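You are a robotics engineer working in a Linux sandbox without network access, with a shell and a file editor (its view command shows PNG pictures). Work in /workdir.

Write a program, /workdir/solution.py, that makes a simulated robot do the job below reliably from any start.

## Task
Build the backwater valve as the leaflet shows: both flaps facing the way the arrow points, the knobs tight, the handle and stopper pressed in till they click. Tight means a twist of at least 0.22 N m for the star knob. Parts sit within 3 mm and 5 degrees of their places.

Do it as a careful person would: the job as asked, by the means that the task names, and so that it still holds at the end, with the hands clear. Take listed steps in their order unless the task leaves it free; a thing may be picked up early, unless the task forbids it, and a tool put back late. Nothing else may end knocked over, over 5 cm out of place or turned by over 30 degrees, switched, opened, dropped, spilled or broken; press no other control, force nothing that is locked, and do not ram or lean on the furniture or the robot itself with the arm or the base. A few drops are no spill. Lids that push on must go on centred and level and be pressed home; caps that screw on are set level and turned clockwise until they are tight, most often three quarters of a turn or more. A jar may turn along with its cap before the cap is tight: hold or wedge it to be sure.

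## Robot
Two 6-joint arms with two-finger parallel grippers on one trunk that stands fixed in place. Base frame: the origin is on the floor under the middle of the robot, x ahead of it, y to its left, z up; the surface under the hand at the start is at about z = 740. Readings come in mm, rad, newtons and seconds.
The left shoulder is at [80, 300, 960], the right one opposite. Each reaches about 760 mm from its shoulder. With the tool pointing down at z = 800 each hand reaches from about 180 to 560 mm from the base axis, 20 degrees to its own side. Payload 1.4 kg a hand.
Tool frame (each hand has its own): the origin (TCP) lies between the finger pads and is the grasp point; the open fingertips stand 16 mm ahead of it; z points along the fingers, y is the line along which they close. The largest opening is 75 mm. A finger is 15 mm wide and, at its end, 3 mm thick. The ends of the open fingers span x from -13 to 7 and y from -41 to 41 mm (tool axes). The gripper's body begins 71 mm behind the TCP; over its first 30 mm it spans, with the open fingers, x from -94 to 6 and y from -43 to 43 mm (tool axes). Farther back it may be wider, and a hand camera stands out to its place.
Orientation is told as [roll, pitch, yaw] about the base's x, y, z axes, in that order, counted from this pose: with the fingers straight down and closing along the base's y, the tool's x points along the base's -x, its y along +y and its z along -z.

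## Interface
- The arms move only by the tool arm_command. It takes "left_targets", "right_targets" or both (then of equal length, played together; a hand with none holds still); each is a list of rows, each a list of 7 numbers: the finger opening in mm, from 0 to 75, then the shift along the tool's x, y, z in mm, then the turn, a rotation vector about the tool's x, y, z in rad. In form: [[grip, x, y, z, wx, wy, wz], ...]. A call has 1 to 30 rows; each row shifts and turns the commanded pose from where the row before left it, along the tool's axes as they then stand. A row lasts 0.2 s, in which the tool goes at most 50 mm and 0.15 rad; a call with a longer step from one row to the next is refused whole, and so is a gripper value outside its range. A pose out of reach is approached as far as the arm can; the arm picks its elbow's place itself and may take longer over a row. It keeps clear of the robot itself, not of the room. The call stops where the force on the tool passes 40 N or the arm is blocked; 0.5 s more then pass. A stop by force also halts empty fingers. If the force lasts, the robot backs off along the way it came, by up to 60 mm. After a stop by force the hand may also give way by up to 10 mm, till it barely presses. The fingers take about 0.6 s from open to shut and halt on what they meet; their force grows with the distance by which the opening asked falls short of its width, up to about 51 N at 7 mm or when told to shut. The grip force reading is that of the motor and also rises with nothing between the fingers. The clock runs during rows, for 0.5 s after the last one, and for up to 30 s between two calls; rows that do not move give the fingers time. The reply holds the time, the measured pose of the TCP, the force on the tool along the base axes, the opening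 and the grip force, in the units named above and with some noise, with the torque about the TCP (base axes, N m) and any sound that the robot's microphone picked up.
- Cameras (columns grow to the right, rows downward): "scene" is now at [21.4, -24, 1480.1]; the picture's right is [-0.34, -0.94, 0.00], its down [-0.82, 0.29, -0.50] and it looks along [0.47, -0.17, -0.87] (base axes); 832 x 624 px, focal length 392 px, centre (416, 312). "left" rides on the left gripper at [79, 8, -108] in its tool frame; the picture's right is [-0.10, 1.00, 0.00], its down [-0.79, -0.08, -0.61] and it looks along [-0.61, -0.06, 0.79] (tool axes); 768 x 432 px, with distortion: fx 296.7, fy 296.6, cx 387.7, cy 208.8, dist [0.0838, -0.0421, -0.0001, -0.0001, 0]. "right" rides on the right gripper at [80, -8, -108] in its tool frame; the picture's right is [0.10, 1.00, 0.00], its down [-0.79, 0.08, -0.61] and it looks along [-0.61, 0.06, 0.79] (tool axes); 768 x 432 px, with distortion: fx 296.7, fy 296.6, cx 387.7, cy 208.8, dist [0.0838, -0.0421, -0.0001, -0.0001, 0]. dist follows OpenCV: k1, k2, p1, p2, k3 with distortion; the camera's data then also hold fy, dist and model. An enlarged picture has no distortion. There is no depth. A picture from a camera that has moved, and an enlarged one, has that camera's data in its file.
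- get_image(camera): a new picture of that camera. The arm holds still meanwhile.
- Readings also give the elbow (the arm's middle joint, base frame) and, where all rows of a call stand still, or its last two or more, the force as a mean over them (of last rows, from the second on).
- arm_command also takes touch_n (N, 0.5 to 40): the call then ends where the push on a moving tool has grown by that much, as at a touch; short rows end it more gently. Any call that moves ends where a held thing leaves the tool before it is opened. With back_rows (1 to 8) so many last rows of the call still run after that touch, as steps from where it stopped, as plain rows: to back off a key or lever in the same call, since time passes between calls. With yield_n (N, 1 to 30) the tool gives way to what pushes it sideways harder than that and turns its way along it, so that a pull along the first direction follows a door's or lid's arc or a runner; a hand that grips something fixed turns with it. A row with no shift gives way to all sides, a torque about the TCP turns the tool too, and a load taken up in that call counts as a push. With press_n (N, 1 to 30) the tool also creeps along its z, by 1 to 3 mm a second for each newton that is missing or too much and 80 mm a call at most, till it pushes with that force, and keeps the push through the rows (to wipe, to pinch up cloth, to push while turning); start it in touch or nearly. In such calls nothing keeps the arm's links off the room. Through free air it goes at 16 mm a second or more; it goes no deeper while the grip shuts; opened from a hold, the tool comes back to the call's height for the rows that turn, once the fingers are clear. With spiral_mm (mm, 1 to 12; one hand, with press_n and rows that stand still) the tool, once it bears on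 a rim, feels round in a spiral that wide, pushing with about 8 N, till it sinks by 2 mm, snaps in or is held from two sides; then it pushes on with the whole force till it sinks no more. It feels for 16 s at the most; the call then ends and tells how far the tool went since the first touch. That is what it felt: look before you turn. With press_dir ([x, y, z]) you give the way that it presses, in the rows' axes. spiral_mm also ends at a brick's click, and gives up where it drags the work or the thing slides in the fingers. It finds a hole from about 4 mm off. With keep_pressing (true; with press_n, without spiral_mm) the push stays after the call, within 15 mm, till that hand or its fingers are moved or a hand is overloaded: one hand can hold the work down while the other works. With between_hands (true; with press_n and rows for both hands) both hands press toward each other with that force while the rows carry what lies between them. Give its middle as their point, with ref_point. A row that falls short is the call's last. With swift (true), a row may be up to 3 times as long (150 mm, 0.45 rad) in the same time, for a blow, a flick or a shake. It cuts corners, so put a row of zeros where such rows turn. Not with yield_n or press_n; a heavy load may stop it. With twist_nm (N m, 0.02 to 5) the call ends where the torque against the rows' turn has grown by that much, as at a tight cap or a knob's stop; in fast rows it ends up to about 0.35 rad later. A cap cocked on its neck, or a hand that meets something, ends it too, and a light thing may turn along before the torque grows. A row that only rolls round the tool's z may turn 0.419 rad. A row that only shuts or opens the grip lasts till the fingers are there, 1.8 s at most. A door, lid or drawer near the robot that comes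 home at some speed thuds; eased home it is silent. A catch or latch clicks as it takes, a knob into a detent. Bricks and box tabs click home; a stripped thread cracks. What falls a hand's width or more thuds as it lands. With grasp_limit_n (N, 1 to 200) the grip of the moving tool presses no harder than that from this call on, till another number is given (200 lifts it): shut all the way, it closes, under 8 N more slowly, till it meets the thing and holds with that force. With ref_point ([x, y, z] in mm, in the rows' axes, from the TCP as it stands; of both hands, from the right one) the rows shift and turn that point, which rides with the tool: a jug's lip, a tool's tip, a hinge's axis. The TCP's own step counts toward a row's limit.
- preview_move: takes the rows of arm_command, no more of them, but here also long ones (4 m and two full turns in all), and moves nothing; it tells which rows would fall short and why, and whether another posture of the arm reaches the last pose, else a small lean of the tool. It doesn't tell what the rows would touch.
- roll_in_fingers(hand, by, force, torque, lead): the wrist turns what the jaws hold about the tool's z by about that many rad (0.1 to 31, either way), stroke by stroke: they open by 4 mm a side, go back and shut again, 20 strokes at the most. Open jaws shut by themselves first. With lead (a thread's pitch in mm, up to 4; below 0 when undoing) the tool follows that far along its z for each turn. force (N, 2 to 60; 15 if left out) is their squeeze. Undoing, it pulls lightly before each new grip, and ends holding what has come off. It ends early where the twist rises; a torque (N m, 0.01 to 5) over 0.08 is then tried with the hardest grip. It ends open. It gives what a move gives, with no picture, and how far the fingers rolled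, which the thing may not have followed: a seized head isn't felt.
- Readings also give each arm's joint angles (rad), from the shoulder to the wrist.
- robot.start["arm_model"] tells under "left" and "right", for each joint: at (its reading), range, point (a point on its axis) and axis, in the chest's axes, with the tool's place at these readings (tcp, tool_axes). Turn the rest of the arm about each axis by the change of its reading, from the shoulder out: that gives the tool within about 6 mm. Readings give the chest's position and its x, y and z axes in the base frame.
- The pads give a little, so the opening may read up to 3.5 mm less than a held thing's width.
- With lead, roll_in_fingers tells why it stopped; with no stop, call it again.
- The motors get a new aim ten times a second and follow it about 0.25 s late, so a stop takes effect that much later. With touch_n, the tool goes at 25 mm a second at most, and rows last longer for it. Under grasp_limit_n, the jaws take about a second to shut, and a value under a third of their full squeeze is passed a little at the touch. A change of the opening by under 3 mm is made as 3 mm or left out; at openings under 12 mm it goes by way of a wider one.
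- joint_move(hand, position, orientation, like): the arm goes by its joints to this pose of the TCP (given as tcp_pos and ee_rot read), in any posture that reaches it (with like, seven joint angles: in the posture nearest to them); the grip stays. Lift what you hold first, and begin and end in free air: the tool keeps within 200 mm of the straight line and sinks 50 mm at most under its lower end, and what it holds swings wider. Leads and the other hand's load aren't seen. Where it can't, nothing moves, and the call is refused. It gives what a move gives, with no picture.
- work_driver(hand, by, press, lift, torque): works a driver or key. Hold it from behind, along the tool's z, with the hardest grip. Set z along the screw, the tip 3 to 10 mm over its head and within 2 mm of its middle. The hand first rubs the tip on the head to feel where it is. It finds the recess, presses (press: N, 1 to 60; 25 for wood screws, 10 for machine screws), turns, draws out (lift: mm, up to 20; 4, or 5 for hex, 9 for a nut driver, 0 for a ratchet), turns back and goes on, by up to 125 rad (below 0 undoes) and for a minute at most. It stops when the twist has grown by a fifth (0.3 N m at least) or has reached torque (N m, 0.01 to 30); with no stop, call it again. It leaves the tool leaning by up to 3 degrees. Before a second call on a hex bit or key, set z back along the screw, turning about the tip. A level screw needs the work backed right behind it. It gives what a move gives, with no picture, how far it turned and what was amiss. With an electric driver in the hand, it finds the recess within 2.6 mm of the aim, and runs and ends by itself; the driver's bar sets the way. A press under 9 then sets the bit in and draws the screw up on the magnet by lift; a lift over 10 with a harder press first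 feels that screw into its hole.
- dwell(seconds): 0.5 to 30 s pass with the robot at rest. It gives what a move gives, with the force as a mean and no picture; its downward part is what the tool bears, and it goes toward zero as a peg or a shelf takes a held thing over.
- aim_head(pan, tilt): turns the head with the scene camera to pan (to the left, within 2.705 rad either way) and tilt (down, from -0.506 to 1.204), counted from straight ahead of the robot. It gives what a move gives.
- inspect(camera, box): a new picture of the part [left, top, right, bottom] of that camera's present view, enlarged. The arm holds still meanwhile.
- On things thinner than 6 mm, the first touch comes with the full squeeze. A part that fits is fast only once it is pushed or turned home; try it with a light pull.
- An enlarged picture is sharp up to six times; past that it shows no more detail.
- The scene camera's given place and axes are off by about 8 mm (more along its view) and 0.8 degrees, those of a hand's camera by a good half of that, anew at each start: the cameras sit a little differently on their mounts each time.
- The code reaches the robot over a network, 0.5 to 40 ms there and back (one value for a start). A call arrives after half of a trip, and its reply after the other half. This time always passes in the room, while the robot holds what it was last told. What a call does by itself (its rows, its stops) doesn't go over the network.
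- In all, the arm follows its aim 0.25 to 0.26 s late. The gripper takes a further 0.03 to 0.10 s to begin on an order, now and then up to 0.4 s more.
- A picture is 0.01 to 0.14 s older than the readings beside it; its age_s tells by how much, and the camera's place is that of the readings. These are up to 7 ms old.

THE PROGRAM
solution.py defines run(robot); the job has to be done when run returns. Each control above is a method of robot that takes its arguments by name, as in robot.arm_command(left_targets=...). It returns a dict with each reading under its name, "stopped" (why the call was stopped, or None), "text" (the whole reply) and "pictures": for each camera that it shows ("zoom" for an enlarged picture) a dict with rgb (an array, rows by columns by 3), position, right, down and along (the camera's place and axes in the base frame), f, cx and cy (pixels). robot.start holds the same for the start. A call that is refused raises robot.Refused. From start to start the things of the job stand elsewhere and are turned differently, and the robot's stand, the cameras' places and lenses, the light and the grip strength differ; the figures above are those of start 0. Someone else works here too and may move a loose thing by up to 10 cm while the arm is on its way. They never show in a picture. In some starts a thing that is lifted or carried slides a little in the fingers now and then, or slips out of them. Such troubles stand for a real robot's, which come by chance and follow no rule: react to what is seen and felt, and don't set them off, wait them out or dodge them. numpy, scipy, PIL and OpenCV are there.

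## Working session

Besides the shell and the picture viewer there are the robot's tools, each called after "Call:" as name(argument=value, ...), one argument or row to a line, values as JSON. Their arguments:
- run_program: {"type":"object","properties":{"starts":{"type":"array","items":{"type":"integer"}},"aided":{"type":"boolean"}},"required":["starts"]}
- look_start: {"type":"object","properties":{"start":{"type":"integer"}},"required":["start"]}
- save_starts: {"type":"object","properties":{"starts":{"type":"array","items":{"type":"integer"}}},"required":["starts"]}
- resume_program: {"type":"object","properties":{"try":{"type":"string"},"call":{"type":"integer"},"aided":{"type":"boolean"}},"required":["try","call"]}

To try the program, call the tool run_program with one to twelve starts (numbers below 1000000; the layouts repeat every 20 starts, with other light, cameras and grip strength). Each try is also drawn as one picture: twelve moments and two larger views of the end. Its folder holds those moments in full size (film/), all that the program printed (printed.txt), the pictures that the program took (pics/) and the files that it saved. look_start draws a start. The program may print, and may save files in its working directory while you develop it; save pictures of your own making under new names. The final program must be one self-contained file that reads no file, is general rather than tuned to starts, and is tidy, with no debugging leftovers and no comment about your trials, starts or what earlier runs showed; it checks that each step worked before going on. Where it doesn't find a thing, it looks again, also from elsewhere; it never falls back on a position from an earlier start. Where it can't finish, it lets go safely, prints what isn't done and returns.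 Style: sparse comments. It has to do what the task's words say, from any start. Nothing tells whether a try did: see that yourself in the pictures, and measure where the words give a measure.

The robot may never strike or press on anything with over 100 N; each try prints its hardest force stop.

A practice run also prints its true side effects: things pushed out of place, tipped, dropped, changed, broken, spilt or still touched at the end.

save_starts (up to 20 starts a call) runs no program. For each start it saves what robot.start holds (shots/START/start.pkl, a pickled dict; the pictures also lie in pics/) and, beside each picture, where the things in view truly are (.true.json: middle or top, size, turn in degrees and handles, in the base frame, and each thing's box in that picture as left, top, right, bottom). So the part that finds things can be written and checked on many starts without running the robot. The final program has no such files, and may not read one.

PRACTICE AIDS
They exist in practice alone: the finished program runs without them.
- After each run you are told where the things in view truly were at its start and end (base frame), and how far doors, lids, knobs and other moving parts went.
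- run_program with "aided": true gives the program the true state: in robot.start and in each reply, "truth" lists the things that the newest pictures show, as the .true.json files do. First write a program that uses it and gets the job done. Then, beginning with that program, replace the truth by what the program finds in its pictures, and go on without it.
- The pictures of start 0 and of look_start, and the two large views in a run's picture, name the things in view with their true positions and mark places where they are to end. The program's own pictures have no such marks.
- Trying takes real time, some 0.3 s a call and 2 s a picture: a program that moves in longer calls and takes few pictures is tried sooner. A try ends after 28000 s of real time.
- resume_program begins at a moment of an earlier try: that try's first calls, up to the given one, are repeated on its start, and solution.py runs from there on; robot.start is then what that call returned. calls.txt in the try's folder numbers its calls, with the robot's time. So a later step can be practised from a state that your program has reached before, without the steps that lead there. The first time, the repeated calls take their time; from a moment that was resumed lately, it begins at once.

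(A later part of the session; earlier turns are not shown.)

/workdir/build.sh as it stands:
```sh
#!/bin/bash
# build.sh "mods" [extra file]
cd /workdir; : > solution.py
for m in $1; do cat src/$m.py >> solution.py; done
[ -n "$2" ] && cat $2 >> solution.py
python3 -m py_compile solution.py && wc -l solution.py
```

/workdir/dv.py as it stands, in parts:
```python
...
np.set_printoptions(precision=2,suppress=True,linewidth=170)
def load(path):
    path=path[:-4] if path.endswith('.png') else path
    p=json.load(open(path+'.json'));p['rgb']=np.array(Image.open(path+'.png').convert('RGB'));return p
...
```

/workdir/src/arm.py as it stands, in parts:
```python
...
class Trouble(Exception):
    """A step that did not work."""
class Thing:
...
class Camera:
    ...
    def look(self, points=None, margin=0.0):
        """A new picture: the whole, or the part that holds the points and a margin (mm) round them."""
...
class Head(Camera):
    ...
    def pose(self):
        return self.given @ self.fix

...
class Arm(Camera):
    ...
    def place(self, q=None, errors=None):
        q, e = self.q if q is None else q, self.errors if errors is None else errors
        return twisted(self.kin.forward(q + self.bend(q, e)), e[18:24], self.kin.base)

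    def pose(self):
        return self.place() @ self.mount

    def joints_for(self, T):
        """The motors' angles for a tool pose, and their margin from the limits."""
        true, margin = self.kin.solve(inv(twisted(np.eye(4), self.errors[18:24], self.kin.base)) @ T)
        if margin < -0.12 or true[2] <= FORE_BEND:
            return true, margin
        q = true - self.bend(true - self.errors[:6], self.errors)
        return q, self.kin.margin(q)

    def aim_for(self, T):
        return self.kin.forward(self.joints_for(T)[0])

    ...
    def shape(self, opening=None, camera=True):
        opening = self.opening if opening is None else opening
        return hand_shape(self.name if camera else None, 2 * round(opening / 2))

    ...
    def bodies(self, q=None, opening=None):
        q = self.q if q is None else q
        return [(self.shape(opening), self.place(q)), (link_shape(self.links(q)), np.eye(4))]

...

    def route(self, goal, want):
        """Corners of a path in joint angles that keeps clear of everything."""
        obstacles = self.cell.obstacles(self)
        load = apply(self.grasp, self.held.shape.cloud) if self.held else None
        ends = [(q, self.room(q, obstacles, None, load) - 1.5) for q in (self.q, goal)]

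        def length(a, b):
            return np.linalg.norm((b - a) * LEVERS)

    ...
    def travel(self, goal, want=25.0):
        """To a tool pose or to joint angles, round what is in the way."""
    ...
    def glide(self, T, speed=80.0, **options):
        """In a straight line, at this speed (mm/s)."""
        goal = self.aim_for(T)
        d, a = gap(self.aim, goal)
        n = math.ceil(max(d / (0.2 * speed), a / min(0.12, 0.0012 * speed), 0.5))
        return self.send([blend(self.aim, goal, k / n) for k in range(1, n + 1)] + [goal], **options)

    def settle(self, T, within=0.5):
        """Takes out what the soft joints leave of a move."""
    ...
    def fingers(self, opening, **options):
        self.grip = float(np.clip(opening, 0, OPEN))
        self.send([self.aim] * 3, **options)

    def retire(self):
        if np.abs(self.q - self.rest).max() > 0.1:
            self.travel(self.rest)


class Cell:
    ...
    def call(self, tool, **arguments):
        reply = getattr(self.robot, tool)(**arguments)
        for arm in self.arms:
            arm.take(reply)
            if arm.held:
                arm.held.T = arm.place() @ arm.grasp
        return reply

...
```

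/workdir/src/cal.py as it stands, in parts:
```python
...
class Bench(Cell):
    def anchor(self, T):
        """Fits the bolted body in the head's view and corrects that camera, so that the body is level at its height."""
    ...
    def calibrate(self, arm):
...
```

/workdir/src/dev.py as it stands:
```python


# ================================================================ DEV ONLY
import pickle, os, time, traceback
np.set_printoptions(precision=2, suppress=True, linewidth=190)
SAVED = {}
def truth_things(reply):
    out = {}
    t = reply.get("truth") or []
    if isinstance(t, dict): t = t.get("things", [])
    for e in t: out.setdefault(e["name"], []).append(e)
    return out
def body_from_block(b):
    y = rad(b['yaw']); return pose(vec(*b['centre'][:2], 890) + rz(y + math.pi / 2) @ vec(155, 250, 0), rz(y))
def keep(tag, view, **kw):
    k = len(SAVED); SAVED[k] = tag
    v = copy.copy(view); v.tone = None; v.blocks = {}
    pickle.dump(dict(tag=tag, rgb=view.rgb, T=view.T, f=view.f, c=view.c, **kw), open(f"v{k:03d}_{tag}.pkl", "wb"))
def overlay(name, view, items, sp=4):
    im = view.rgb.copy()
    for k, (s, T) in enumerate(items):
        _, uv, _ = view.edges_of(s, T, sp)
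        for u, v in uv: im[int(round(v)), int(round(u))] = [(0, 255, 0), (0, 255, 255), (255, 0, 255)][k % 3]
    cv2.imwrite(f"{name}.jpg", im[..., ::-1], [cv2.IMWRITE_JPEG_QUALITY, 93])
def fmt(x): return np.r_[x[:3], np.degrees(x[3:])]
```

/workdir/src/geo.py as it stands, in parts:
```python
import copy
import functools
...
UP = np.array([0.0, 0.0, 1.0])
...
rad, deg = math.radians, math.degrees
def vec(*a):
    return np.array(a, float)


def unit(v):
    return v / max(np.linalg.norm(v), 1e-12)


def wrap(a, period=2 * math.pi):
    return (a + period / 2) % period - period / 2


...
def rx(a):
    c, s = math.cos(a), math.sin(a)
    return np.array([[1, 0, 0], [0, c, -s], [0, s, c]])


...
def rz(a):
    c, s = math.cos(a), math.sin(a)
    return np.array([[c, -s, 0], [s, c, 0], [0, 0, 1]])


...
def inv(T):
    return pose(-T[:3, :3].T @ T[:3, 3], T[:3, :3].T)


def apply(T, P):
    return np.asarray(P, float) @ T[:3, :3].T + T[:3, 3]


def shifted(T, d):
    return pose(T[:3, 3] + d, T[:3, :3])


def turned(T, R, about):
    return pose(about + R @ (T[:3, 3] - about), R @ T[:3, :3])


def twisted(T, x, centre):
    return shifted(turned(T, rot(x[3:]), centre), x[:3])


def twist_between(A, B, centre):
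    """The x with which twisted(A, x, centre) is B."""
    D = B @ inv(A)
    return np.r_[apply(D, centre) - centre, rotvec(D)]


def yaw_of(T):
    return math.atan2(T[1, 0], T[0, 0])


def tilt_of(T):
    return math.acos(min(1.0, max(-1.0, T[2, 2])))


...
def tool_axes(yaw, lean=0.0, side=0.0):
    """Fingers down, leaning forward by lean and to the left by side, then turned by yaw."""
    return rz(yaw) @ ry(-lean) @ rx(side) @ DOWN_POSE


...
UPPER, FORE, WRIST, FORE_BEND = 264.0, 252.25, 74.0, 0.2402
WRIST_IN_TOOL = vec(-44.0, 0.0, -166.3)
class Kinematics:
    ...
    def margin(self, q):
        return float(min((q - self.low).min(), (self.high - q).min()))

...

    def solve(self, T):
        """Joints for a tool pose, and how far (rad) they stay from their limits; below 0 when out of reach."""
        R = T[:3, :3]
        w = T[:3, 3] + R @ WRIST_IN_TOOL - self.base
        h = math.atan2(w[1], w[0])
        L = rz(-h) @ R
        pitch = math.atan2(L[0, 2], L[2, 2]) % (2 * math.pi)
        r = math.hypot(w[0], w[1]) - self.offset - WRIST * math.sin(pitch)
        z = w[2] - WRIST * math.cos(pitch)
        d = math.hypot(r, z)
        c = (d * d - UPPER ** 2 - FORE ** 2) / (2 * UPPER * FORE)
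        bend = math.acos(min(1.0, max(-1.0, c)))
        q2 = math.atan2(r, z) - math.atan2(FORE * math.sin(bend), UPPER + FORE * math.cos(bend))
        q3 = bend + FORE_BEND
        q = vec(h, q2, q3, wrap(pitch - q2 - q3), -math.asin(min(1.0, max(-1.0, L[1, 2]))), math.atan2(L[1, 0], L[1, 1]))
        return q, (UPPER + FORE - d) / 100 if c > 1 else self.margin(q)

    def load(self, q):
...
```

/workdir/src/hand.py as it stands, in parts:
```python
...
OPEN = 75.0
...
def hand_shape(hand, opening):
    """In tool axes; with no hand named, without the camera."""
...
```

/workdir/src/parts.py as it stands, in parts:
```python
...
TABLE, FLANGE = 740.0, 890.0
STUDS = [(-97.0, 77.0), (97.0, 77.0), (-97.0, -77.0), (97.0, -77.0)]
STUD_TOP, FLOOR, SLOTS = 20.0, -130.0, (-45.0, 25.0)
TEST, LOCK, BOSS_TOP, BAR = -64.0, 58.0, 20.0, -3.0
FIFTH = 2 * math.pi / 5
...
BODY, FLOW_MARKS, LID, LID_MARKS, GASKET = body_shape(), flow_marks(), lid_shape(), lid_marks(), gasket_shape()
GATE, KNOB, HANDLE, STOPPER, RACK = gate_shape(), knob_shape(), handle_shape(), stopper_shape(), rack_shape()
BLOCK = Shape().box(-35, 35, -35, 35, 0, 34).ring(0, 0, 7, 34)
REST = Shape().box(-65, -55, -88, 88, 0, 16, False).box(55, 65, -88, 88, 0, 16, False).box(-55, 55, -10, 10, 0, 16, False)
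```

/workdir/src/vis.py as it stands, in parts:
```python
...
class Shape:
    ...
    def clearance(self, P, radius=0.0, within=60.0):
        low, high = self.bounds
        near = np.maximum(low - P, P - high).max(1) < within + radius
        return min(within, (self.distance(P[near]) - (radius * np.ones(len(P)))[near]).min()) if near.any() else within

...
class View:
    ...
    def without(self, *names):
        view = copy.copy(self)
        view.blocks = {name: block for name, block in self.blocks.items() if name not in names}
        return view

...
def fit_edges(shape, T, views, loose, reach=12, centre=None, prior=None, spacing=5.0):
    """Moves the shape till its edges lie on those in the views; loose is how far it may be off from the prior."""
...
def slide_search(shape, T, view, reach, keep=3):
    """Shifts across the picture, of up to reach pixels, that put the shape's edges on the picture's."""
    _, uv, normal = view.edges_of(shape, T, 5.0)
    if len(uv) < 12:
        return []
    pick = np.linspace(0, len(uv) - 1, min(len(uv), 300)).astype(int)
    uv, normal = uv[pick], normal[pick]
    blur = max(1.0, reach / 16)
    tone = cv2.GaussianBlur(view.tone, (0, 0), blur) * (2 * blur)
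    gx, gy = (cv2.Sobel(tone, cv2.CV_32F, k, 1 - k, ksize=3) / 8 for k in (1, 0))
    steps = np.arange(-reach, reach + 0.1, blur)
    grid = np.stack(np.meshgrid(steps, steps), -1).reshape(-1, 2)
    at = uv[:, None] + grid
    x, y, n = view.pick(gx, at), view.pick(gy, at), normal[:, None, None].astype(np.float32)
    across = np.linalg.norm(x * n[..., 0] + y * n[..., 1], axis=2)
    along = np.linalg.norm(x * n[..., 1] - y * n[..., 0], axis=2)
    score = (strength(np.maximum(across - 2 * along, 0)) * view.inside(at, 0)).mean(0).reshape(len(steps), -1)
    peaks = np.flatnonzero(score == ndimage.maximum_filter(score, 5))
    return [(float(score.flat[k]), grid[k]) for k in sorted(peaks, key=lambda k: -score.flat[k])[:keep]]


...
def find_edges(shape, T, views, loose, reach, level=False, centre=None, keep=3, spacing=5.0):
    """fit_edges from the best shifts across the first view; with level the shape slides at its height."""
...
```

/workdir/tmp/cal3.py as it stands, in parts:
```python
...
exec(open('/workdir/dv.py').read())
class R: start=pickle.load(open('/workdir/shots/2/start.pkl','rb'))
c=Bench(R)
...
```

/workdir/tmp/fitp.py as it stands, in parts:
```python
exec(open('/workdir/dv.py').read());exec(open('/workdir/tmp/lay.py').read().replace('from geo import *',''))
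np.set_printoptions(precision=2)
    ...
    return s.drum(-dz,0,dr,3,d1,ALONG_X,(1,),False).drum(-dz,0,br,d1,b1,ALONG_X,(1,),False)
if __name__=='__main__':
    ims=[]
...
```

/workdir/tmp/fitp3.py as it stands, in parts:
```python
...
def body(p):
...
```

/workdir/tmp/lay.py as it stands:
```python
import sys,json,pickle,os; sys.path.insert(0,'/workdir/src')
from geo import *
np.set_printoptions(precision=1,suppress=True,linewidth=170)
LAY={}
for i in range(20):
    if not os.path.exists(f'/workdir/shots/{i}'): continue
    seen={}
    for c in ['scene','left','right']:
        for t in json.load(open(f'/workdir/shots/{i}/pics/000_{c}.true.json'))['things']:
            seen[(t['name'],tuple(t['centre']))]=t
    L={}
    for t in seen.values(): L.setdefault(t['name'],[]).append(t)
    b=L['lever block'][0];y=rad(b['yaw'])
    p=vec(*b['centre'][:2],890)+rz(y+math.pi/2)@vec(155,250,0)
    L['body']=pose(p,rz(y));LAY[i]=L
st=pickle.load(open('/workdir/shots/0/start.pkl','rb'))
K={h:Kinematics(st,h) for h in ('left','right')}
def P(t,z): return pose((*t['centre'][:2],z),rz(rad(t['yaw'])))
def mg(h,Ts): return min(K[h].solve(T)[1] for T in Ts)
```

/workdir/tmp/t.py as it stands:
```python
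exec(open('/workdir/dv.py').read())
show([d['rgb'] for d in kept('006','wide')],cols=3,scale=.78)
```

View /workdir/tmp/a.jpg

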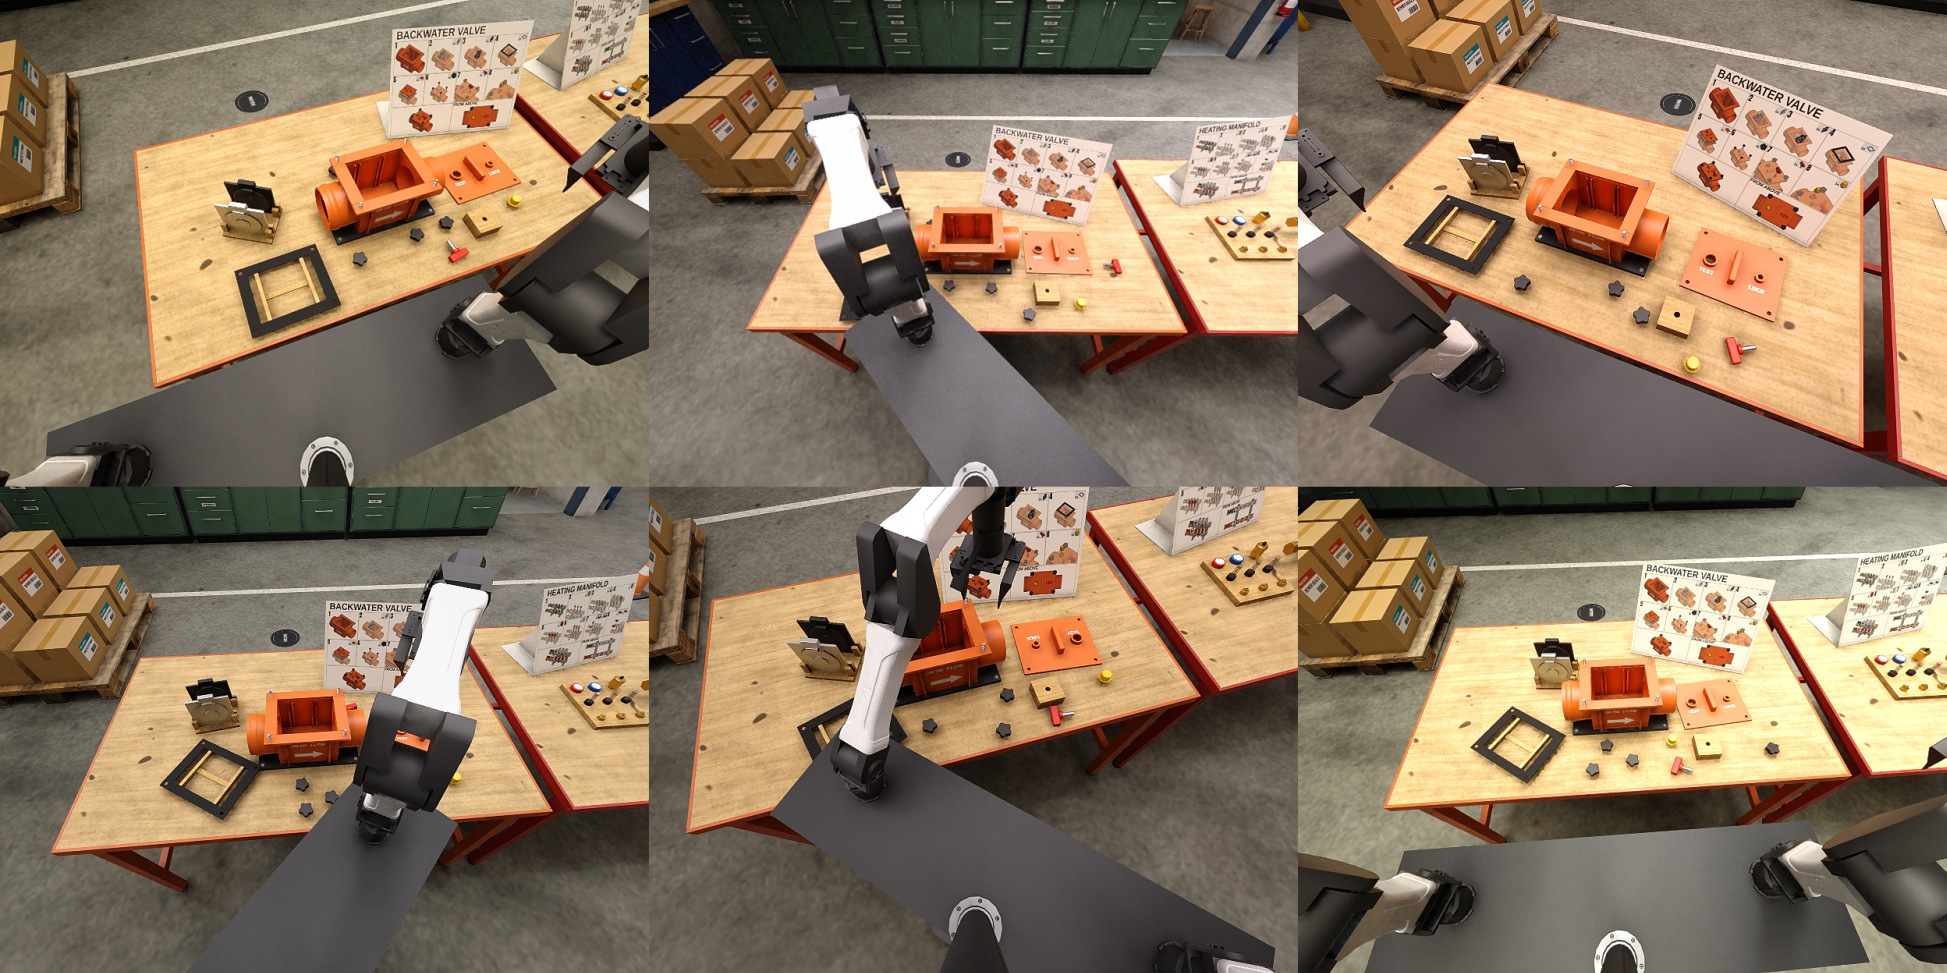

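```bash
cd /workdir
cat >> src/dev.py <<'E'
def dev_setup(robot, hands=("left", "right")):
    c = Bench(robot); TR = truth_things(robot.start)
    for a in c.arms: a.glide(shifted(a.place(), vec(-40, 0, 130)), 200)
    for a in c.arms: a.retire()
    Bt = body_from_block(TR['lever block'][0]); c.anchor(Bt); c.W = W = c.body.T @ inv(Bt)
    def P(t, z): return W @ pose((*t['centre'][:2], z), rz(rad(t['yaw'])))
    for n, m, s, z in (('steel flap gate', 'steel gate', GATE, 750), ('black flap gate', 'black gate', GATE, 750), ('backwater valve lid', 'lid', LID, 740), ('lid gasket', 'gasket', GASKET, 756),
                    ('lever block', 'block', BLOCK, 740), ('gate rack', 'rack', RACK, 740), ('gasket rest', 'rest', REST, 740), ('test stopper', 'stopper', STOPPER, 740)):
        c.things[m] = Thing(m, s, P(TR[n][0], z))
    for k, t in enumerate(TR['star knob']): c.things[f'knob {k}'] = Thing(f'knob {k}', KNOB, P(t, 740))
    t = TR['locking handle'][0]; R = rz(rad(t['yaw'])) @ rx(rad(t['tilt']))
    c.things['handle'] = Thing('handle', HANDLE, W @ pose(vec(*t['centre']) - R @ vec(0, 0, 29), R))
    for a in c.arms:
        if a.name in hands: c.calibrate(a); a.retire()
    return c
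def dev_save(c):
    pickle.dump(dict(things={n: t.T for n, t in c.things.items()}, W=getattr(c, 'W', None), fix=c.head.fix, given=c.head.given, angles=c.head.angles,
        arms=[dict(errors=a.errors, mount=a.mount, mount_prior=a.mount_prior, mount_sizes=a.mount_sizes, sightings=a.sightings, grip=a.grip, aim=a.aim, grasp=a.grasp) for a in c.arms]), open('state.pkl', 'wb'))
def say(arm, tag, reply=None):
    print(tag, 'at', arm.place()[:3, 3], 'lag', arm.read[:3, 3] - arm.aim[:3, 3], 'open', arm.opening, 'F', arm.force, 'Tq', arm.torque, '' if reply is None else reply)
def rel(c, name, reply):
    out = []
    for t in truth_things(reply).get(name, []):
        p = apply(inv(c.body.T) @ c.W, vec(*t['centre']))
        if abs(p[0]) < 130 and abs(p[1]) < 110: out.append((p, t['yaw'], t['tilt']))
    return out
E
cat > src/act.py <<'E'


# ---------------------------------------------------------------- handling things

def backed(T, by):
    """A tool pose drawn back and up."""
    return shifted(T, unit(UP - T[:3, 2]) * by)


def posterior(fit, loose):
    return np.linalg.inv(fit.info / 4 + np.diag(1 / np.asarray(loose, float) ** 2))


class Hands(Bench):
    def locate(self, arm, thing):
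        view = arm.look(apply(thing.T, np.concatenate(thing.shape.corners)), 12).without(thing.name)
        reach = 14 * view.f / np.linalg.norm(thing.T[:3, 3] - view.T[:3, 3])
        fit = find_edges(thing.shape, thing.T, [view], [8, 8, 1.5, 0.004, 0.004, 0.1], reach)
        self.last = view
        return fit

    def gauge(self, arm, points, margin, loose=(2, 2, 2, 0.05, 0.05, 0.05)):
        thing, tool = arm.held, arm.place()
        centre = points.mean(0)
        view = arm.look(points, margin)
        slop = [1.5, 1.5, 1.5, 0.005, 0.005, 0.005]
        base = fit_edges(BODY, self.body.T, [view.without("body")], slop, 18, centre)
        own = fit_edges(thing.shape, thing.T, [view.without(thing.name)], loose, 28, centre)
        T = self.body.T @ inv(base.T) @ own.T
        spread = posterior(base, slop) + posterior(own, loose)
        top = self.head.look(points, margin).without(thing.name)
        fit = fit_edges(thing.shape, T, [top], np.linalg.inv(spread) * 4, 5, centre, spacing=3)
        self.last = (view, base, own, top, fit, T)
        thing.T = fit.T
        arm.grasp = inv(tool) @ fit.T
E
cat > tmp/e3.py <<'E'
Bench = Hands
def run(robot):
    c = dev_setup(robot, ("right",)); a = c.arms[1]; dev_save(c)
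    k = min((t for t in c.things.values() if t.shape is KNOB), key=lambda t: t.T[1, 3])
    yaw = wrap(0.3 - yaw_of(k.T) + math.pi / 2, FIFTH / 2); G = pose((0, 0, 21), tool_axes(0.3 - yaw - yaw_of(k.T), 0))
    a.travel(backed(k.T @ G, 75)); a.fingers(54)
    f = c.locate(a, k); print('locate', f.support, fmt(twist_between(k.T, f.T, k.T[:3, 3]))); overlay('loc', c.last, [(KNOB, f.T)]); k.T = f.T
    a.glide(backed(k.T @ G, 25)); say(a, 'pre'); a.settle(backed(k.T @ G, 25)); say(a, 'settled')
    say(a, 'down', a.glide(k.T @ G, touch_n=10)); a.settle(k.T @ G); print(fmt(twist_between(k.T @ G, a.place(), k.T[:3, 3])))
    a.fingers(0); say(a, 'shut'); a.held = k; a.grasp = inv(a.place()) @ k.T
    a.glide(shifted(a.place(), 50 * UP)); say(a, 'lifted')
    stud = apply(c.body.T, (97, -77, 20))
    goal = pose(stud + 5 * UP, rz(yaw_of(k.T) - 0.6))
    a.travel(shifted(goal, 30 * UP) @ inv(a.grasp)); a.glide(goal @ inv(a.grasp))
    for i in range(3):
        a.settle(goal @ inv(a.grasp), 0.3)
        c.gauge(a, np.array([stud - 20 * UP, stud + 30 * UP]), 30); view, base, own, top, fit, T = c.last
        print('gauge', base.support, base.count, fmt(twist_between(c.body.T, base.T, stud)), own.support, fit.support, fit.count, '\n   hand', fmt(twist_between(goal, T, stud)), 'both', fmt(twist_between(goal, k.T, stud)))
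        overlay(f'g{i}', view.without('body', k.name), [(BODY, base.T), (KNOB, own.T)]); overlay(f'h{i}', top, [(KNOB, fit.T)])
    a.settle(goal @ inv(a.grasp), 0.3); say(a, 'over')
    say(a, 'touch', a.glide(shifted(a.place(), -20 * UP), 10, touch_n=6)); print('knob z', k.T[2, 3] - FLANGE)
    r = c.call('get_image', camera='right'); print(rel(c, 'star knob', r))
    for i in range(4):
        r = c.call('roll_in_fingers', hand='right', by=6.28, lead=1.25); print(r['text'].split('time_s')[0][:300], r['stopped']); say(a, 'rolled')
        r = c.call('get_image', camera='right'); print(rel(c, 'star knob', r))
E
./build.sh "geo vis parts hand arm cal act dev" tmp/e3.py
```

```text
1124 solution.py
```

Call:
run_program(
  starts=[2],
  aided=true,
)

```text
start 2: the program crashed; ended at 58 s after 27 calls; force stops 0; side effects: none; picture: runs/007_start2/film.png
truly, at the start (base frame, mm): steel flap gate middle [567.0, 204.0, 815.0], turned -178.0 degrees; black flap gate middle [637.0, 206.0, 815.0], turned -178.0 degrees; lid gasket middle [404.0, 229.0, 757.0], turned -90.0 degrees; backwater valve lid middle [600.0, -415.0, 758.0], turned 85.0 degrees; star knob middle [350.0, 65.0, 753.0], turned 76.0 degrees; star knob middle [357.0, -31.0, 753.0], turned 53.0 degrees; star knob middle [398.0, -177.0, 753.0], turned 10.0 degrees; star knob middle [416.0, 48.0, 753.0], turned -129.0 degrees; locking handle middle [481.0, -221.0, 752.0], turned -95.0 degrees; test stopper middle [434.0, -75.0, 756.0], turned -91.0 degrees; lever block middle [415.0, -290.0, 757.0], turned -90.0 degrees; gasket rest middle [404.0, 229.0, 748.0], turned -90.0 degrees; gate rack middle [607.0, 205.0, 762.0], turned 2.0 degrees
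truly, at the end (base frame, mm): steel flap gate middle [567.0, 204.0, 815.0], turned -178.0 degrees; black flap gate middle [637.0, 206.0, 815.0], turned -178.0 degrees; lid gasket middle [404.0, 229.0, 757.0], turned -90.0 degrees; backwater valve lid middle [600.0, -415.0, 758.0], turned 85.0 degrees; star knob middle [350.0, 65.0, 753.0], turned 76.0 degrees; star knob middle [357.0, -31.0, 753.0], turned 53.0 degrees; star knob middle [398.0, -177.0, 753.0], turned 10.0 degrees; star knob middle [416.0, 48.0, 753.0], turned -129.0 degrees; locking handle middle [481.0, -221.0, 752.0], turned -95.0 degrees; test stopper middle [434.0, -75.0, 756.0], turned -91.0 degrees; lever block middle [415.0, -290.0, 757.0], turned -90.0 degrees; gasket rest middle [404.0, 229.0, 748.0], turned -90.0 degrees; gate rack middle [607.0, 205.0, 762.0], turned 2.0 degrees
Traceback (most recent call last):
  File "solution.py", line 1106, in run
    f = c.locate(a, k); print('locate', f.support, fmt(twist_between(k.T, f.T, k.T[:3, 3]))); overlay('loc', c.last, [(KNOB, f.T)]); k.T = f.T
  File "solution.py", line 1031, in locate
    fit = find_edges(thing.shape, thing.T, [view], [8, 8, 1.5, 0.004, 0.004, 0.1], reach)
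  File "solution.py", line 476, in find_edges
    for _, d in slide_search(shape, T, view, reach, keep):
                ~~~~~~~~~~~~^^^^^^^^^^^^^^^^^^^^^^^^^^^^^
  File "solution.py", line 452, in slide_search
    gx, gy = (cv2.Sobel(tone, cv2.CV_32F, k, 1 - k, ksize=3) / 8 for k in (1, 0))
    ^^^^^^
  File "solution.py", line 452, in <genexpr>
    gx, gy = (cv2.Sobel(tone, cv2.CV_32F, k, 1 - k, ksize=3) / 8 for k in (1, 0))
              ~~~~~~~~~^^^^^^^^^^^^^^^^^^^^^^^^^^^^^^^^^^^^^
cv2.error: OpenCV(4.12.0) /io/opencv/modules/imgproc/src/filter.simd.hpp:3096: error: (-213:The function/feature is not implemented) Unsupported combination of buffer format (=22), and destination format (=21) in function 'getLinearColumnFilter'
```

```bash
cd /workdir && sed -i 's/    blur = max(1.0, reach \/ 16)/    blur = max(1.0, float(reach) \/ 16)/' src/vis.py && ./build.sh "geo vis parts hand arm cal act dev" tmp/e3.py
```

```text
1124 solution.py
```

Call:
run_program(
  starts=[2],
  aided=true,
)

```text
start 2: the program crashed; ended at 64 s after 31 calls; force stops 1, the hardest at 52 N; side effects: none; picture: runs/008_start2/film.png
truly, at the start (base frame, mm): steel flap gate middle [567.0, 204.0, 815.0], turned -178.0 degrees; black flap gate middle [637.0, 206.0, 815.0], turned -178.0 degrees; lid gasket middle [404.0, 229.0, 757.0], turned -90.0 degrees; backwater valve lid middle [600.0, -415.0, 758.0], turned 85.0 degrees; star knob middle [350.0, 65.0, 753.0], turned 76.0 degrees; star knob middle [357.0, -31.0, 753.0], turned 53.0 degrees; star knob middle [398.0, -177.0, 753.0], turned 10.0 degrees; star knob middle [416.0, 48.0, 753.0], turned -129.0 degrees; locking handle middle [481.0, -221.0, 752.0], turned -95.0 degrees; test stopper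 middle [434.0, -75.0, 756.0], turned -91.0 degrees; lever block middle [415.0, -290.0, 757.0], turned -90.0 degrees; gasket rest middle [404.0, 229.0, 748.0], turned -90.0 degrees; gate rack middle [607.0, 205.0, 762.0], turned 2.0 degrees
truly, at the end (base frame, mm): steel flap gate middle [567.0, 204.0, 815.0], turned -178.0 degrees; black flap gate middle [637.0, 206.0, 815.0], turned -178.0 degrees; lid gasket middle [404.0, 229.0, 757.0], turned -90.0 degrees; backwater valve lid middle [600.0, -415.0, 758.0], turned 85.0 degrees; star knob middle [350.0, 65.0, 753.0], turned 76.0 degrees; star knob middle [357.0, -31.0, 753.0], turned 53.0 degrees; star knob middle [398.0, -177.0, 753.0], turned 10.0 degrees; star knob middle [416.0, 48.0, 753.0], turned -129.0 degrees; locking handle middle [481.0, -221.0, 752.0], turned -95.0 degrees; test stopper middle [434.0, -75.0, 756.0], turned -91.0 degrees; lever block middle [415.0, -290.0, 757.0], turned -90.0 degrees; gasket rest middle [404.0, 229.0, 748.0], turned -90.0 degrees
locate 0.6368199448288407 [-3.66 -1.66  2.56  0.18 -0.17 -0.33]
pre at [ 397.74 -172.6   823.41] lag [0. 0. 0.] open 54.1 F [-0.3 -0.1  5.9] Tq [ 0.24 -0.6   0.02] 
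settled at [ 397.74 -172.6   823.41] lag [0. 0. 0.] open 54.1 F [-0.3 -0.1  5.9] Tq [ 0.24 -0.6   0.02] 
down at [ 398.67 -172.99  823.06] lag [0. 0. 0.] open 54.1 F [-2.9 -1.1  1. ] Tq [ 0.04 -0.13  0.  ] stopped in row 1 (right hand): the force on the tool changed by as much as was asked; the commanded pose now lies on the row's line, as far along as the tool got
[ 6.12  3.84 59.51  0.75 -1.52  0.31]
shut at [ 392.55 -188.04  827.53] lag [ -6.  -15.    4.8] open 0.0 F [-3.9 -7.4  5.5] Tq [ 0.65 -0.68 -0.48] 
lifted at [ 391.16 -187.86  874.9 ] lag [-1.37  0.19 -2.61] open 0.0 F [ 0.1  0.  -1.4] Tq [ 0.02 -0.05 -0.03] 
Traceback (most recent call last):
  File "solution.py", line 1113, in run
    a.travel(shifted(goal, 30 * UP) @ inv(a.grasp)); a.glide(goal @ inv(a.grasp))
    ~~~~~~~~^^^^^^^^^^^^^^^^^^^^^^^^^^^^^^^^^^^^^^^
  File "solution.py", line 866, in travel
    raise Trouble(f"out of the {self.name} arm's reach")
<run_path>.Trouble: out of the right arm's reach
```

```bash
cd /workdir && python3 - <<'E'
s=open('src/geo.py').read()
a=s.index("    def solve(self, T):");b=s.index("    def load(")
s=s[:a]+'''    def solve(self, T):
        """Joints for tool poses, and how far (rad) they stay from their limits; below 0 when out of reach."""
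        R = T[..., :3, :3]
        x, y, z = np.moveaxis(T[..., :3, 3] + R @ WRIST_IN_TOOL - self.base, -1, 0)
        heading = np.arctan2(y, x)
        c, s = np.cos(heading), np.sin(heading)
        across = c[..., None] * R[..., 1, :] - s[..., None] * R[..., 0, :]
        pitch = np.arctan2(c * R[..., 0, 2] + s * R[..., 1, 2], R[..., 2, 2]) % (2 * math.pi)
        r, z = np.hypot(x, y) - self.offset - WRIST * np.sin(pitch), z - WRIST * np.cos(pitch)
        d = np.hypot(r, z)
        bend = np.arccos(np.clip((d * d - UPPER ** 2 - FORE ** 2) / (2 * UPPER * FORE), -1, 1))
        shoulder = np.arctan2(r, z) - np.arctan2(FORE * np.sin(bend), UPPER + FORE * np.cos(bend))
        q = np.stack([heading, shoulder, bend + FORE_BEND, wrap(pitch - shoulder - bend - FORE_BEND),
                      -np.arcsin(np.clip(across[..., 2], -1, 1)), np.arctan2(across[..., 0], across[..., 1])], -1)
        return q, np.where(d > UPPER + FORE, (UPPER + FORE - d) / 100, self.margin(q))

'''+s[b:]
s=s.replace("return float(min((q - self.low).min(), (self.high - q).min()))","return np.minimum(q - self.low, self.high - q).min(-1)")
s=s.replace('''def shifted(T, d):
    return pose(T[:3, 3] + d, T[:3, :3])
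''','''def shifted(T, d):
    T = T.copy()
    T[..., :3, 3] += d
    return T
''')
open('src/geo.py','w').write(s)
s=open('src/arm.py').read()
s=s.replace('''    def aim_for(self, T):''','''    def margins(self, T):
        """The same margin, roughly, for many poses."""
        q, margin = self.kin.solve(inv(twisted(np.eye(4), self.errors[18:24], self.kin.base)) @ T)
        q = q - self.bend(vec(0, 0.7, 1.1, 0.6, 0, 0), self.errors)
        return np.where(q[..., 2] < FORE_BEND + 0.06, np.minimum(margin, 0), self.kin.margin(q))

    def aim_for(self, T):''')
s=s.replace('''    def route(self, goal, want):''','''    def room_at(self, T, obstacles, opening=None, load=None):
        q, margin = self.joints_for(T)
        return self.room(q, obstacles, opening, load) if margin > 0 else -100.0

    def route(self, goal, want):''')
open('src/arm.py','w').write(s)
E
cat > src/plan.py <<'E'


# ---------------------------------------------------------------- grips and how to chain them

Grip = collections.namedtuple("Grip", "T width opening cost")
Kind = collections.namedtuple("Kind", "grips lift middle")
BACK_OFF, EXTRA_LEG = 70.0, 2.0


def pinch(tip, R, width, cost=0.0, spare=14.0):
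    """The grip that has the fingertips at this point of a thing."""
    return Grip(pose(vec(*tip) - 14 * R[:, 2], R), width, min(OPEN, width + spare), cost)


def tip_drop(lean):
    return 2 * math.cos(lean) + 6.5 * abs(math.sin(lean))


def angles(first, last, step):
    return np.radians(np.arange(first, last + 0.1, step))


def gate_grips():
    for yaw, lean in itertools.product((0, math.pi), angles(-90, 90, 7.5)):
        for depth, cost in ((7, 0.0), (1, 0.5))[:1 + (abs(lean) > 1)]:
            tip = rz(yaw) @ vec(depth * math.sin(lean), 0, 118.5 + tip_drop(lean))
            yield pinch(tip, tool_axes(yaw, lean), 44, cost)
    for yaw, lean in itertools.product((-math.pi / 2, math.pi / 2), angles(-60, 75, 15)):
        yield pinch(rz(yaw) @ vec(10 * math.sin(lean), 0, 111.5 + tip_drop(lean)), tool_axes(yaw, lean), 14)
    for y, z, off, flip in itertools.product((-41, 41), (22, 97), angles(-45, 45, 7.5), (0, math.pi)):
        inward = math.atan2(-math.copysign(1, y), math.copysign(1, z - 60))
        yield pinch((0, y, z), tool_axes(math.pi / 2, inward + off) @ rz(flip), 6, 0.4, 20)


def gasket_grips():
    for lean, flip, side in itertools.product(angles(0, 45, 7.5), (0, math.pi), (-1, 1)):
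        z = tip_drop(lean) - 5.5
        for y in (-40, -20, 0, 20, 40):
            yield pinch((96 * side, y, z), tool_axes(math.pi / 2 + flip, lean), 28, (y / 50) ** 2, 12)
        for x in (-30, 0, 30):
            yield pinch((x, 77 * side, z), tool_axes(flip, lean), 26, (x / 50) ** 2, 12)


def lid_grips():
    for lean, flip, y in itertools.product(angles(-15, 52.5, 7.5), (0, math.pi), (-20, 0)):
        tip = vec(BAR, 0, 12 + tip_drop(lean)) + rz(flip) @ vec(0, y + 14 * math.sin(lean), 0)
        yield pinch(tip, tool_axes(math.pi / 2 + flip, lean), 14, abs(y) / 30, 20)
    for lean, yaw in itertools.product(angles(0, 45, 15), angles(0, 345, 15)):
        yield pinch((TEST, 0, 10.5 + tip_drop(lean)), tool_axes(yaw, lean), 36, 3.0)


def knob_grips():
    for lean, k in itertools.product(angles(-15, 52.5, 7.5), range(10)):
        yaw = math.pi / 2 + k * FIFTH / 2
        yield pinch(rz(yaw) @ vec(4 * math.sin(lean) - 4 * math.cos(lean), 0, 6 + tip_drop(lean)), tool_axes(yaw, lean), 36)


def handle_grips():
    for lean, flip in itertools.product(angles(-180, 172.5, 7.5), (0, math.pi)):
        R = tool_axes(math.pi / 2 + flip, lean)
        for depth in (7, 3.5, 0):
            yield pinch(vec(0, 0, 48.5) + R @ vec(1, 0, depth), R, 56, (7 - depth) / 8)


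def stopper_grips():
    for lean, yaw in itertools.product(angles(-15, 52.5, 7.5), angles(0, 345, 15)):
        yield pinch((0, 0, 16.5 + tip_drop(lean)), tool_axes(yaw, lean), 26, spare=18)


@functools.lru_cache(None)
def kind_of(shape):
    grips, lift, middle = {GATE: (gate_grips, 50, 62), GASKET: (gasket_grips, 25, 0), LID: (lid_grips, 45, 5), KNOB: (knob_grips, 35, 15),
                           HANDLE: (handle_grips, 35, 40), STOPPER: (stopper_grips, 35, 16)}[shape]
    fit = [g for g in grips() if shape.clearance(apply(g.T, hand_shape("left", g.opening).cloud)) > 1.2]
    return Kind(fit, lift, vec(0, 0, middle))


def backed(T, by=BACK_OFF, up=1.0):
    """Tool poses drawn back along the fingers, and up."""
    way = up * UP - T[..., :3, 2]
    return shifted(T, way * by / np.linalg.norm(way, axis=-1, keepdims=True))


def strain(margin):
    return np.where(margin > 0.035, 1.5 * np.clip(1 - margin / 0.35, 0, 1) ** 3, np.inf)


class Planner:
    """Finds the holds that take a thing to a goal: one, or more by way of the bench or from hand to hand.

    A hold is a number that stands for an arm and a grip. A goal is a cost and the poses that the thing passes through."""

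    def __init__(self, cell, thing, goals):
        self.cell, self.thing, self.goals, self.kind = cell, thing, goals, kind_of(thing.shape)
        self.holder = next((arm for arm in cell.arms if arm.held is thing), None)
        self.grips = list(self.kind.grips)
        if self.holder:
            self.grips.append(self.holder.hold._replace(T=inv(self.holder.grasp)))
        self.G = np.array([g.T for g in self.grips])
        self.obstacles = cell.obstacles(without=[thing])
        self.cost = np.tile([g.cost for g in self.grips], 2)
        self.put = np.array([cost + self.strains(np.array(poses)).max(0) for cost, poses in goals])
        self.places = [thing.T]
        self.rest = self.resting(self.places)
        self.swap, self.checked = None, {}

    def hold(self, h):
        return self.cell.arms[h // len(self.grips)], self.grips[h % len(self.grips)]

    def strains(self, poses, change=lambda T: T):
        parts = [change(poses[k:k + 200, None] @ self.G) for k in range(0, len(poses), 200)]
        return np.hstack([np.concatenate([strain(arm.margins(T)) for T in parts]) for arm in self.cell.arms])

    def resting(self, places):
        poses = np.array(places)
        corners = np.concatenate(hand_shape("left", OPEN).corners)
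        lowest = np.array([(poses[:, 2] @ G @ np.c_[corners, np.ones(len(corners))].T).min(1) for G in self.G]).T
        cost = np.maximum.reduce([self.strains(poses), self.strains(poses, backed) / 2,
                                  self.strains(poses, lambda T: shifted(T, self.kind.lift * UP)) / 2])
        return np.where(np.tile(lowest, 2) > TABLE + 2, cost, np.inf)

    def add_bench(self):
        self.places += self.cell.free_places(self.thing)
        self.rest = np.r_[self.rest[:1], self.resting(self.places)[1:]]

    def add_air(self):
        rng, n = np.random.default_rng(1), len(self.grips)
        self.air = np.array([pose(p - R @ self.kind.middle, R) for p, R in
                             zip(self.cell.free_air(5000), Rotation.random(5000, rng).as_matrix())])
        pull = np.cross(self.kind.middle - self.G[:, :3, 3], self.air[:, None, 2, :3])
        twist = np.abs((pull * self.G[:, :3, 1]).sum(2)) / 60
        self.aloft = np.maximum(self.strains(self.air), self.strains(self.air, lambda T: backed(T, 60, 0))) + np.tile(twist ** 2, 2)
        like = np.exp(-8 * self.aloft)
        pairs = -np.log(like[:, :n].T @ like[:, n:] + 1e-300) / 8
        self.swap = np.full((2 * n, 2 * n), np.inf)
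        self.swap[:n, n:] = np.where(pairs < 20, np.maximum(pairs, 0), np.inf)
        self.swap[n:, :n] = self.swap[:n, n:].T

    # ---- checks, made only for the steps that a chain would use

    def room_to_take(self, h, P):
        arm, grip = self.hold(h)
        T, obstacles = P @ grip.T, self.obstacles + [(self.thing.shape, P)]
        return min(arm.room_at(T, self.obstacles, grip.opening), arm.room_at(backed(T, 12), obstacles, grip.opening) + 1,
                   arm.room_at(backed(T, 35), obstacles, grip.opening), arm.room_at(backed(T), obstacles, grip.opening) - 4,
                   arm.room_at(shifted(T, self.kind.lift * UP), self.obstacles, grip.width))

    def room_to_put(self, h, k):
        arm, grip = self.hold(h)
        poses = self.goals[k][1]
        return min(min(arm.room_at(P @ grip.T, self.obstacles, grip.width + 8) for P in poses),
                   arm.room_at(backed(poses[-1] @ grip.T, 40), self.obstacles, grip.width + 8))

    def room_between(self, a, b):
        (giver, g), (taker, t) = self.hold(a), self.hold(b)
        pairs = [(g.T, g.width, backed(t.T, d, 0), t.opening) for d in (0, 30)]
        pairs += [(backed(g.T, d, 0), g.width + 8, t.T, t.width) for d in (0, 30)]
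        room = 60.0
        for A, wide_a, B, wide_b in pairs:
            if room > 4:
                room = min(room, giver.shape(wide_a).clearance(apply(inv(A) @ B, taker.shape(wide_b).cloud), within=15))
        return min(room, *(self.thing.shape.clearance(apply(backed(x.T, d, 0), taker.shape(x.opening).cloud)) + 3
                           for x in (g, t) for d in (15, 35))) if room > 4 else room

    def meeting(self, a, b):
        (giver, g), (taker, t) = self.hold(a), self.hold(b)
        cost = self.aloft[:, a] + self.aloft[:, b]
        for k in np.argsort(cost)[:12]:
            P = self.air[k]
            load = apply(inv(g.T), self.thing.shape.cloud)
            if np.isfinite(cost[k]) and giver.room_at(P @ g.T, self.obstacles, g.opening, load) > 30:
                links = giver.bodies(giver.joints_for(P @ g.T)[0])[1:]
                if min(taker.room_at(backed(P @ t.T, d, 0), self.obstacles + links, t.opening) for d in (0, 60)) > 20:
                    return P

    def passes(self, step):
        """Checks a step; one that fails is struck out, and one with little room costs more."""
        if step not in self.checked:
            what, h, k = step
            table, at = {"place": (self.rest, (k, h)), "put": (self.put, (k, h)), "pass": (self.swap, (h, k))}[what]
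            room = (self.room_to_take(h, self.places[k]) if what == "place" else
                    self.room_to_put(h, k) if what == "put" else self.room_between(h, k) - 2)
            self.checked[step] = self.meeting(h, k) if what == "pass" and room > 2 else room
            extra = np.inf if room <= 2 or self.checked[step] is None else max(0.0, 0.1 * (5 - room))
            table[at] += extra
            return extra == 0
        return True

    # ---- search

    def chain(self):
        direct = self.put.min(0)
        value, by_bench, by_air = self.cost + direct, np.full(len(direct), np.inf), np.full(len(direct), np.inf)
        for _ in range(3 if len(self.places) > 1 or self.swap is not None else 0):
            if len(self.places) > 1:
                onward = (self.rest[1:] + value).min(1)
                by_bench = (self.rest[1:] + onward[:, None]).min(0) + EXTRA_LEG
            if self.swap is not None:
                by_air = (self.swap + value).min(1) + 1.5 * EXTRA_LEG
            value = self.cost + np.minimum.reduce([direct, by_bench, by_air])
        if self.holder:
            h = (self.cell.arms.index(self.holder) + 1) * len(self.grips) - 1
            total, steps = value[h], []
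        else:
            h = int(np.argmin(self.rest[0] + value))
            total, steps = self.rest[0, h] + value[h], [("place", h, 0)]
        while np.isfinite(total) and len(steps) < 12:
            way = np.argmin([direct[h], by_bench[h], by_air[h]])
            if way == 0:
                return total, steps + [("put", h, int(np.argmin(self.put[:, h])))]
            if way == 1:
                k = 1 + int(np.argmin(self.rest[1:, h] + onward))
                after = int(np.argmin(self.rest[k] + value))
                steps += [("place", h, k), ("place", after, k)]
            else:
                after = int(np.argmin(self.swap[h] + value))
                steps.append(("pass", h, after))
            h = after
        return np.inf, None

    def best(self):
        for _ in range(2500):
            total, steps = self.chain()
            if steps is None or all([self.passes(step) for step in steps]):
                return total, steps
        return np.inf, None

    def solve(self):
        """Steps: ("take", arm, grip), ("lay", pose), ("pass", pose, arm, grip) and at last ("put", goal's poses)."""
        total, steps = self.best()
        for widen, bound in ((self.add_bench, 1.5 * EXTRA_LEG), (self.add_air, 4 * EXTRA_LEG)):
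            if total > bound:
                widen()
                total, steps = self.best()
        if steps is None:
            raise Trouble(f"no way found to bring the {self.thing.name} to its place")
        self.total, holding, plan = total, bool(self.holder), []
        for step in steps:
            what, h, k = step
            if what == "place":
                plan.append(("lay", self.places[k]) if holding else ("take", *self.hold(h)))
                holding = not holding
            else:
                plan.append(("put", self.goals[k][1]) if what == "put" else ("pass", self.checked[step], *self.hold(k)))
        return plan
E
sed -i 's/^import copy/import collections\nimport copy/' src/geo.py
cat > tmp/plantest.py <<'E'
import os,sys;os.environ['MODS']='geo vis parts hand arm cal plan'
exec(open('/workdir/dv.py').read());exec(open('/workdir/tmp/lay.py').read().replace('from geo import *',''))
class R: start=pickle.load(open('/workdir/shots/2/start.pkl','rb'))
class C(Bench):
    def free_places(s,thing):
        if thing.shape is GATE: return []
        out=[];obs=s.obstacles(without=[thing]);rng=np.random.default_rng(0)
        for _ in range(4000):
            p=apply(s.body.T,(rng.uniform(-600,560),rng.uniform(-350,200),0));P=turned(thing.T,rz(rng.uniform(0,6.283)),thing.T[:3,3]);P[:2,3]=p[:2];P[2,3]-=16*(thing.shape is GASKET)
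            if min(np.linalg.norm(p[:2]-a.kin.base[:2]) for a in s.arms)>620: continue
            pts=apply(P,thing.shape.cloud);l=apply(inv(s.body.T),pts)
            if l[:,1].min()>-360 and l[:,1].max()<220 and min(sh.clearance(apply(inv(T),pts)) for sh,T in obs)>18: out.append(P)
            if len(out)>=500: break
        return out
    def free_air(s,n): return np.random.default_rng(0).uniform((300,-200,980),(520,200,1150),(n,3))
def cell(i):
    c=C(R);L=LAY[i];c.body=c.things['body']=Thing('body',BODY,L['body'])
    for n,m,s,z in (('steel flap gate','steel gate',GATE,750),('black flap gate','black gate',GATE,750),('backwater valve lid','lid',LID,740),('lid gasket','gasket',GASKET,756),('lever block','block',BLOCK,740),('test stopper','stopper',STOPPER,740)):
        if n in L: c.things[m]=Thing(m,s,P(L[n][0],z))
    for g in ('steel gate','black gate'): c.things[g].T=c.things[g].T@pose((-4,0,0))
    c.things['rest']=Thing('rest',REST,shifted(c.things['gasket'].T,-16*UP));c.things['rack']=Thing('rack',RACK,c.things['steel gate'].T@pose((-35,0,-10)))
    for k,t in enumerate(L['star knob']): c.things[f'knob {k}']=Thing(f'knob {k}',KNOB,P(t,740))
    t=L['locking handle'][0];Rr=rz(rad(t['yaw']))@rx(rad(t['tilt']));c.things['handle']=Thing('handle',HANDLE,pose(vec(*t['centre'])-Rr@vec(0,0,29),Rr))
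    return c
def desc(p):
    def g(a,x):
        z=x.T[:3,2];return f"{a.name[0].upper()}w{x.width}({np.round(apply(x.T,(0,0,14))).astype(int).tolist()} {deg(math.acos(-z[2])):.0f})".replace(', ',',')
    o=[]
    for s in p:
        o.append(g(s[1],s[2]) if s[0]=='take' else f"lay{np.round(s[1][:2,3])}" if s[0]=='lay' else f"PASS t{deg(tilt_of(s[1])):.0f} "+g(s[2],s[3]) if s[0]=='pass' else 'put%.0f'%(s[1][-1][2,3]-890))
    return ' '.join(o)
def goals(c,name):
    B=c.body.T;at=lambda x,y,z,a=0:B@pose((x,y,z),rz(a))
    if 'gate' in name:
        x=SLOTS[name[0]=='b'];return [((z+130)/40,[at(x,0,12),at(x,0,-50),at(x,0,z)]) for z in (-130,-120,-110,-100,-90)]
    if name=='gasket': return [(0,[at(0,0,35,a),at(0,0,8.5,a)]) for a in (0,math.pi)]
    if name=='lid': return [(0,[at(0,0,35),at(0,0,3)])]
    if name=='handle': return [(0,[at(LOCK,0,33,a),at(LOCK,0,-8,a)]) for a in (0,math.pi)]
    if name=='stopper': return [(0,[at(TEST,0,35,a),at(TEST,0,11.5,a)]) for a in angles(0,345,15)]
    x,y=STUDS[int(name[-1])];return [(0,[at(x,y,35,a),at(x,y,15,a),at(x,y,15,a-.6)]) for a in angles(0,350,10)]
if __name__=='__main__':
  only=sys.argv[2].split(',') if len(sys.argv)>2 else None
  for i in (map(int,sys.argv[1].split(',')) if sys.argv[1]!='all' else LAY):
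    c=cell(i);print('--',i)
    for n in ['steel gate','black gate','gasket','lid']+[f'knob {k}' for k in range(4)]+['handle','stopper']:
        if n not in c.things: continue
        G=goals(c,n);t0=time.time()
        if not only or any(o in n for o in only):
            try: pl=Planner(c,c.things[n],G);p=pl.solve();print(f'  {n:10} {pl.total:.1f} {time.time()-t0:.1f}s',desc(p))
            except Trouble as e: print(f'  {n:10} FAIL {time.time()-t0:.1f}s pick',np.isfinite(pl.rest[0]).sum(),'put',np.isfinite(pl.put.min(0)).sum())
        c.things[n].T=G[0][1][-1]
        if n=='gasket': c.things[n].T=c.body.T
E
python3 tmp/plantest.py 2,1
```

```text
-- 2
  steel gate 4.5 2.3s Rw44([-7,0,125] 90) PASS t39 Lw6([0,-41,97] 60) put-100
  black gate 5.0 1.8s Lw44([-4,0,124] 38) PASS t62 Rw6([0,-41,97] 60) put-100
  gasket     0.2 0.3s Rw28([96,0,-1] 30) put8
  lid        2.0 1.3s Rw14([-3,-5,16] 23) lay[ 356. -560.] Rw14([-3,9,18] 38) put3
  knob 0     0.0 0.0s Lw36([-1,0,12] 52) put15
  knob 1     0.0 0.1s Rw36([0,0,12] 45) put15
  knob 2     0.0 0.0s Lw36([0,1,11] 30) put15
  knob 3     0.0 0.0s Lw36([0,0,12] 45) put15
  handle     FAIL 3.0s pick 0 put 99
  stopper    0.0 0.1s Lw26([0,0,22] 38) put12
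-- 1
  steel gate 5.2 1.8s Lw44([-5,0,125] 45) PASS t89 Rw6([0,-41,97] 60) put-100
  black gate 5.5 1.5s Lw44([-1,0,125] 82) PASS t58 Rw6([0,-41,97] 38) put-110
  gasket     0.2 0.1s Rw26([0,-77,0] 38) put8
  lid        0.0 0.0s Rw14([-3,10,18] 45) put3
  knob 0     0.0 0.0s Lw36([0,-1,12] 52) put15
  knob 1     0.0 0.0s Rw36([1,0,12] 38) put15
  knob 2     0.0 0.0s Rw36([0,-1,11] 30) put15
  knob 3     0.0 0.0s Lw36([-1,0,12] 52) put15
  handle     0.0 0.0s Rw56([0,3,42] 38) put-8
  stopper    0.0 0.0s Rw26([0,0,22] 38) put12
```

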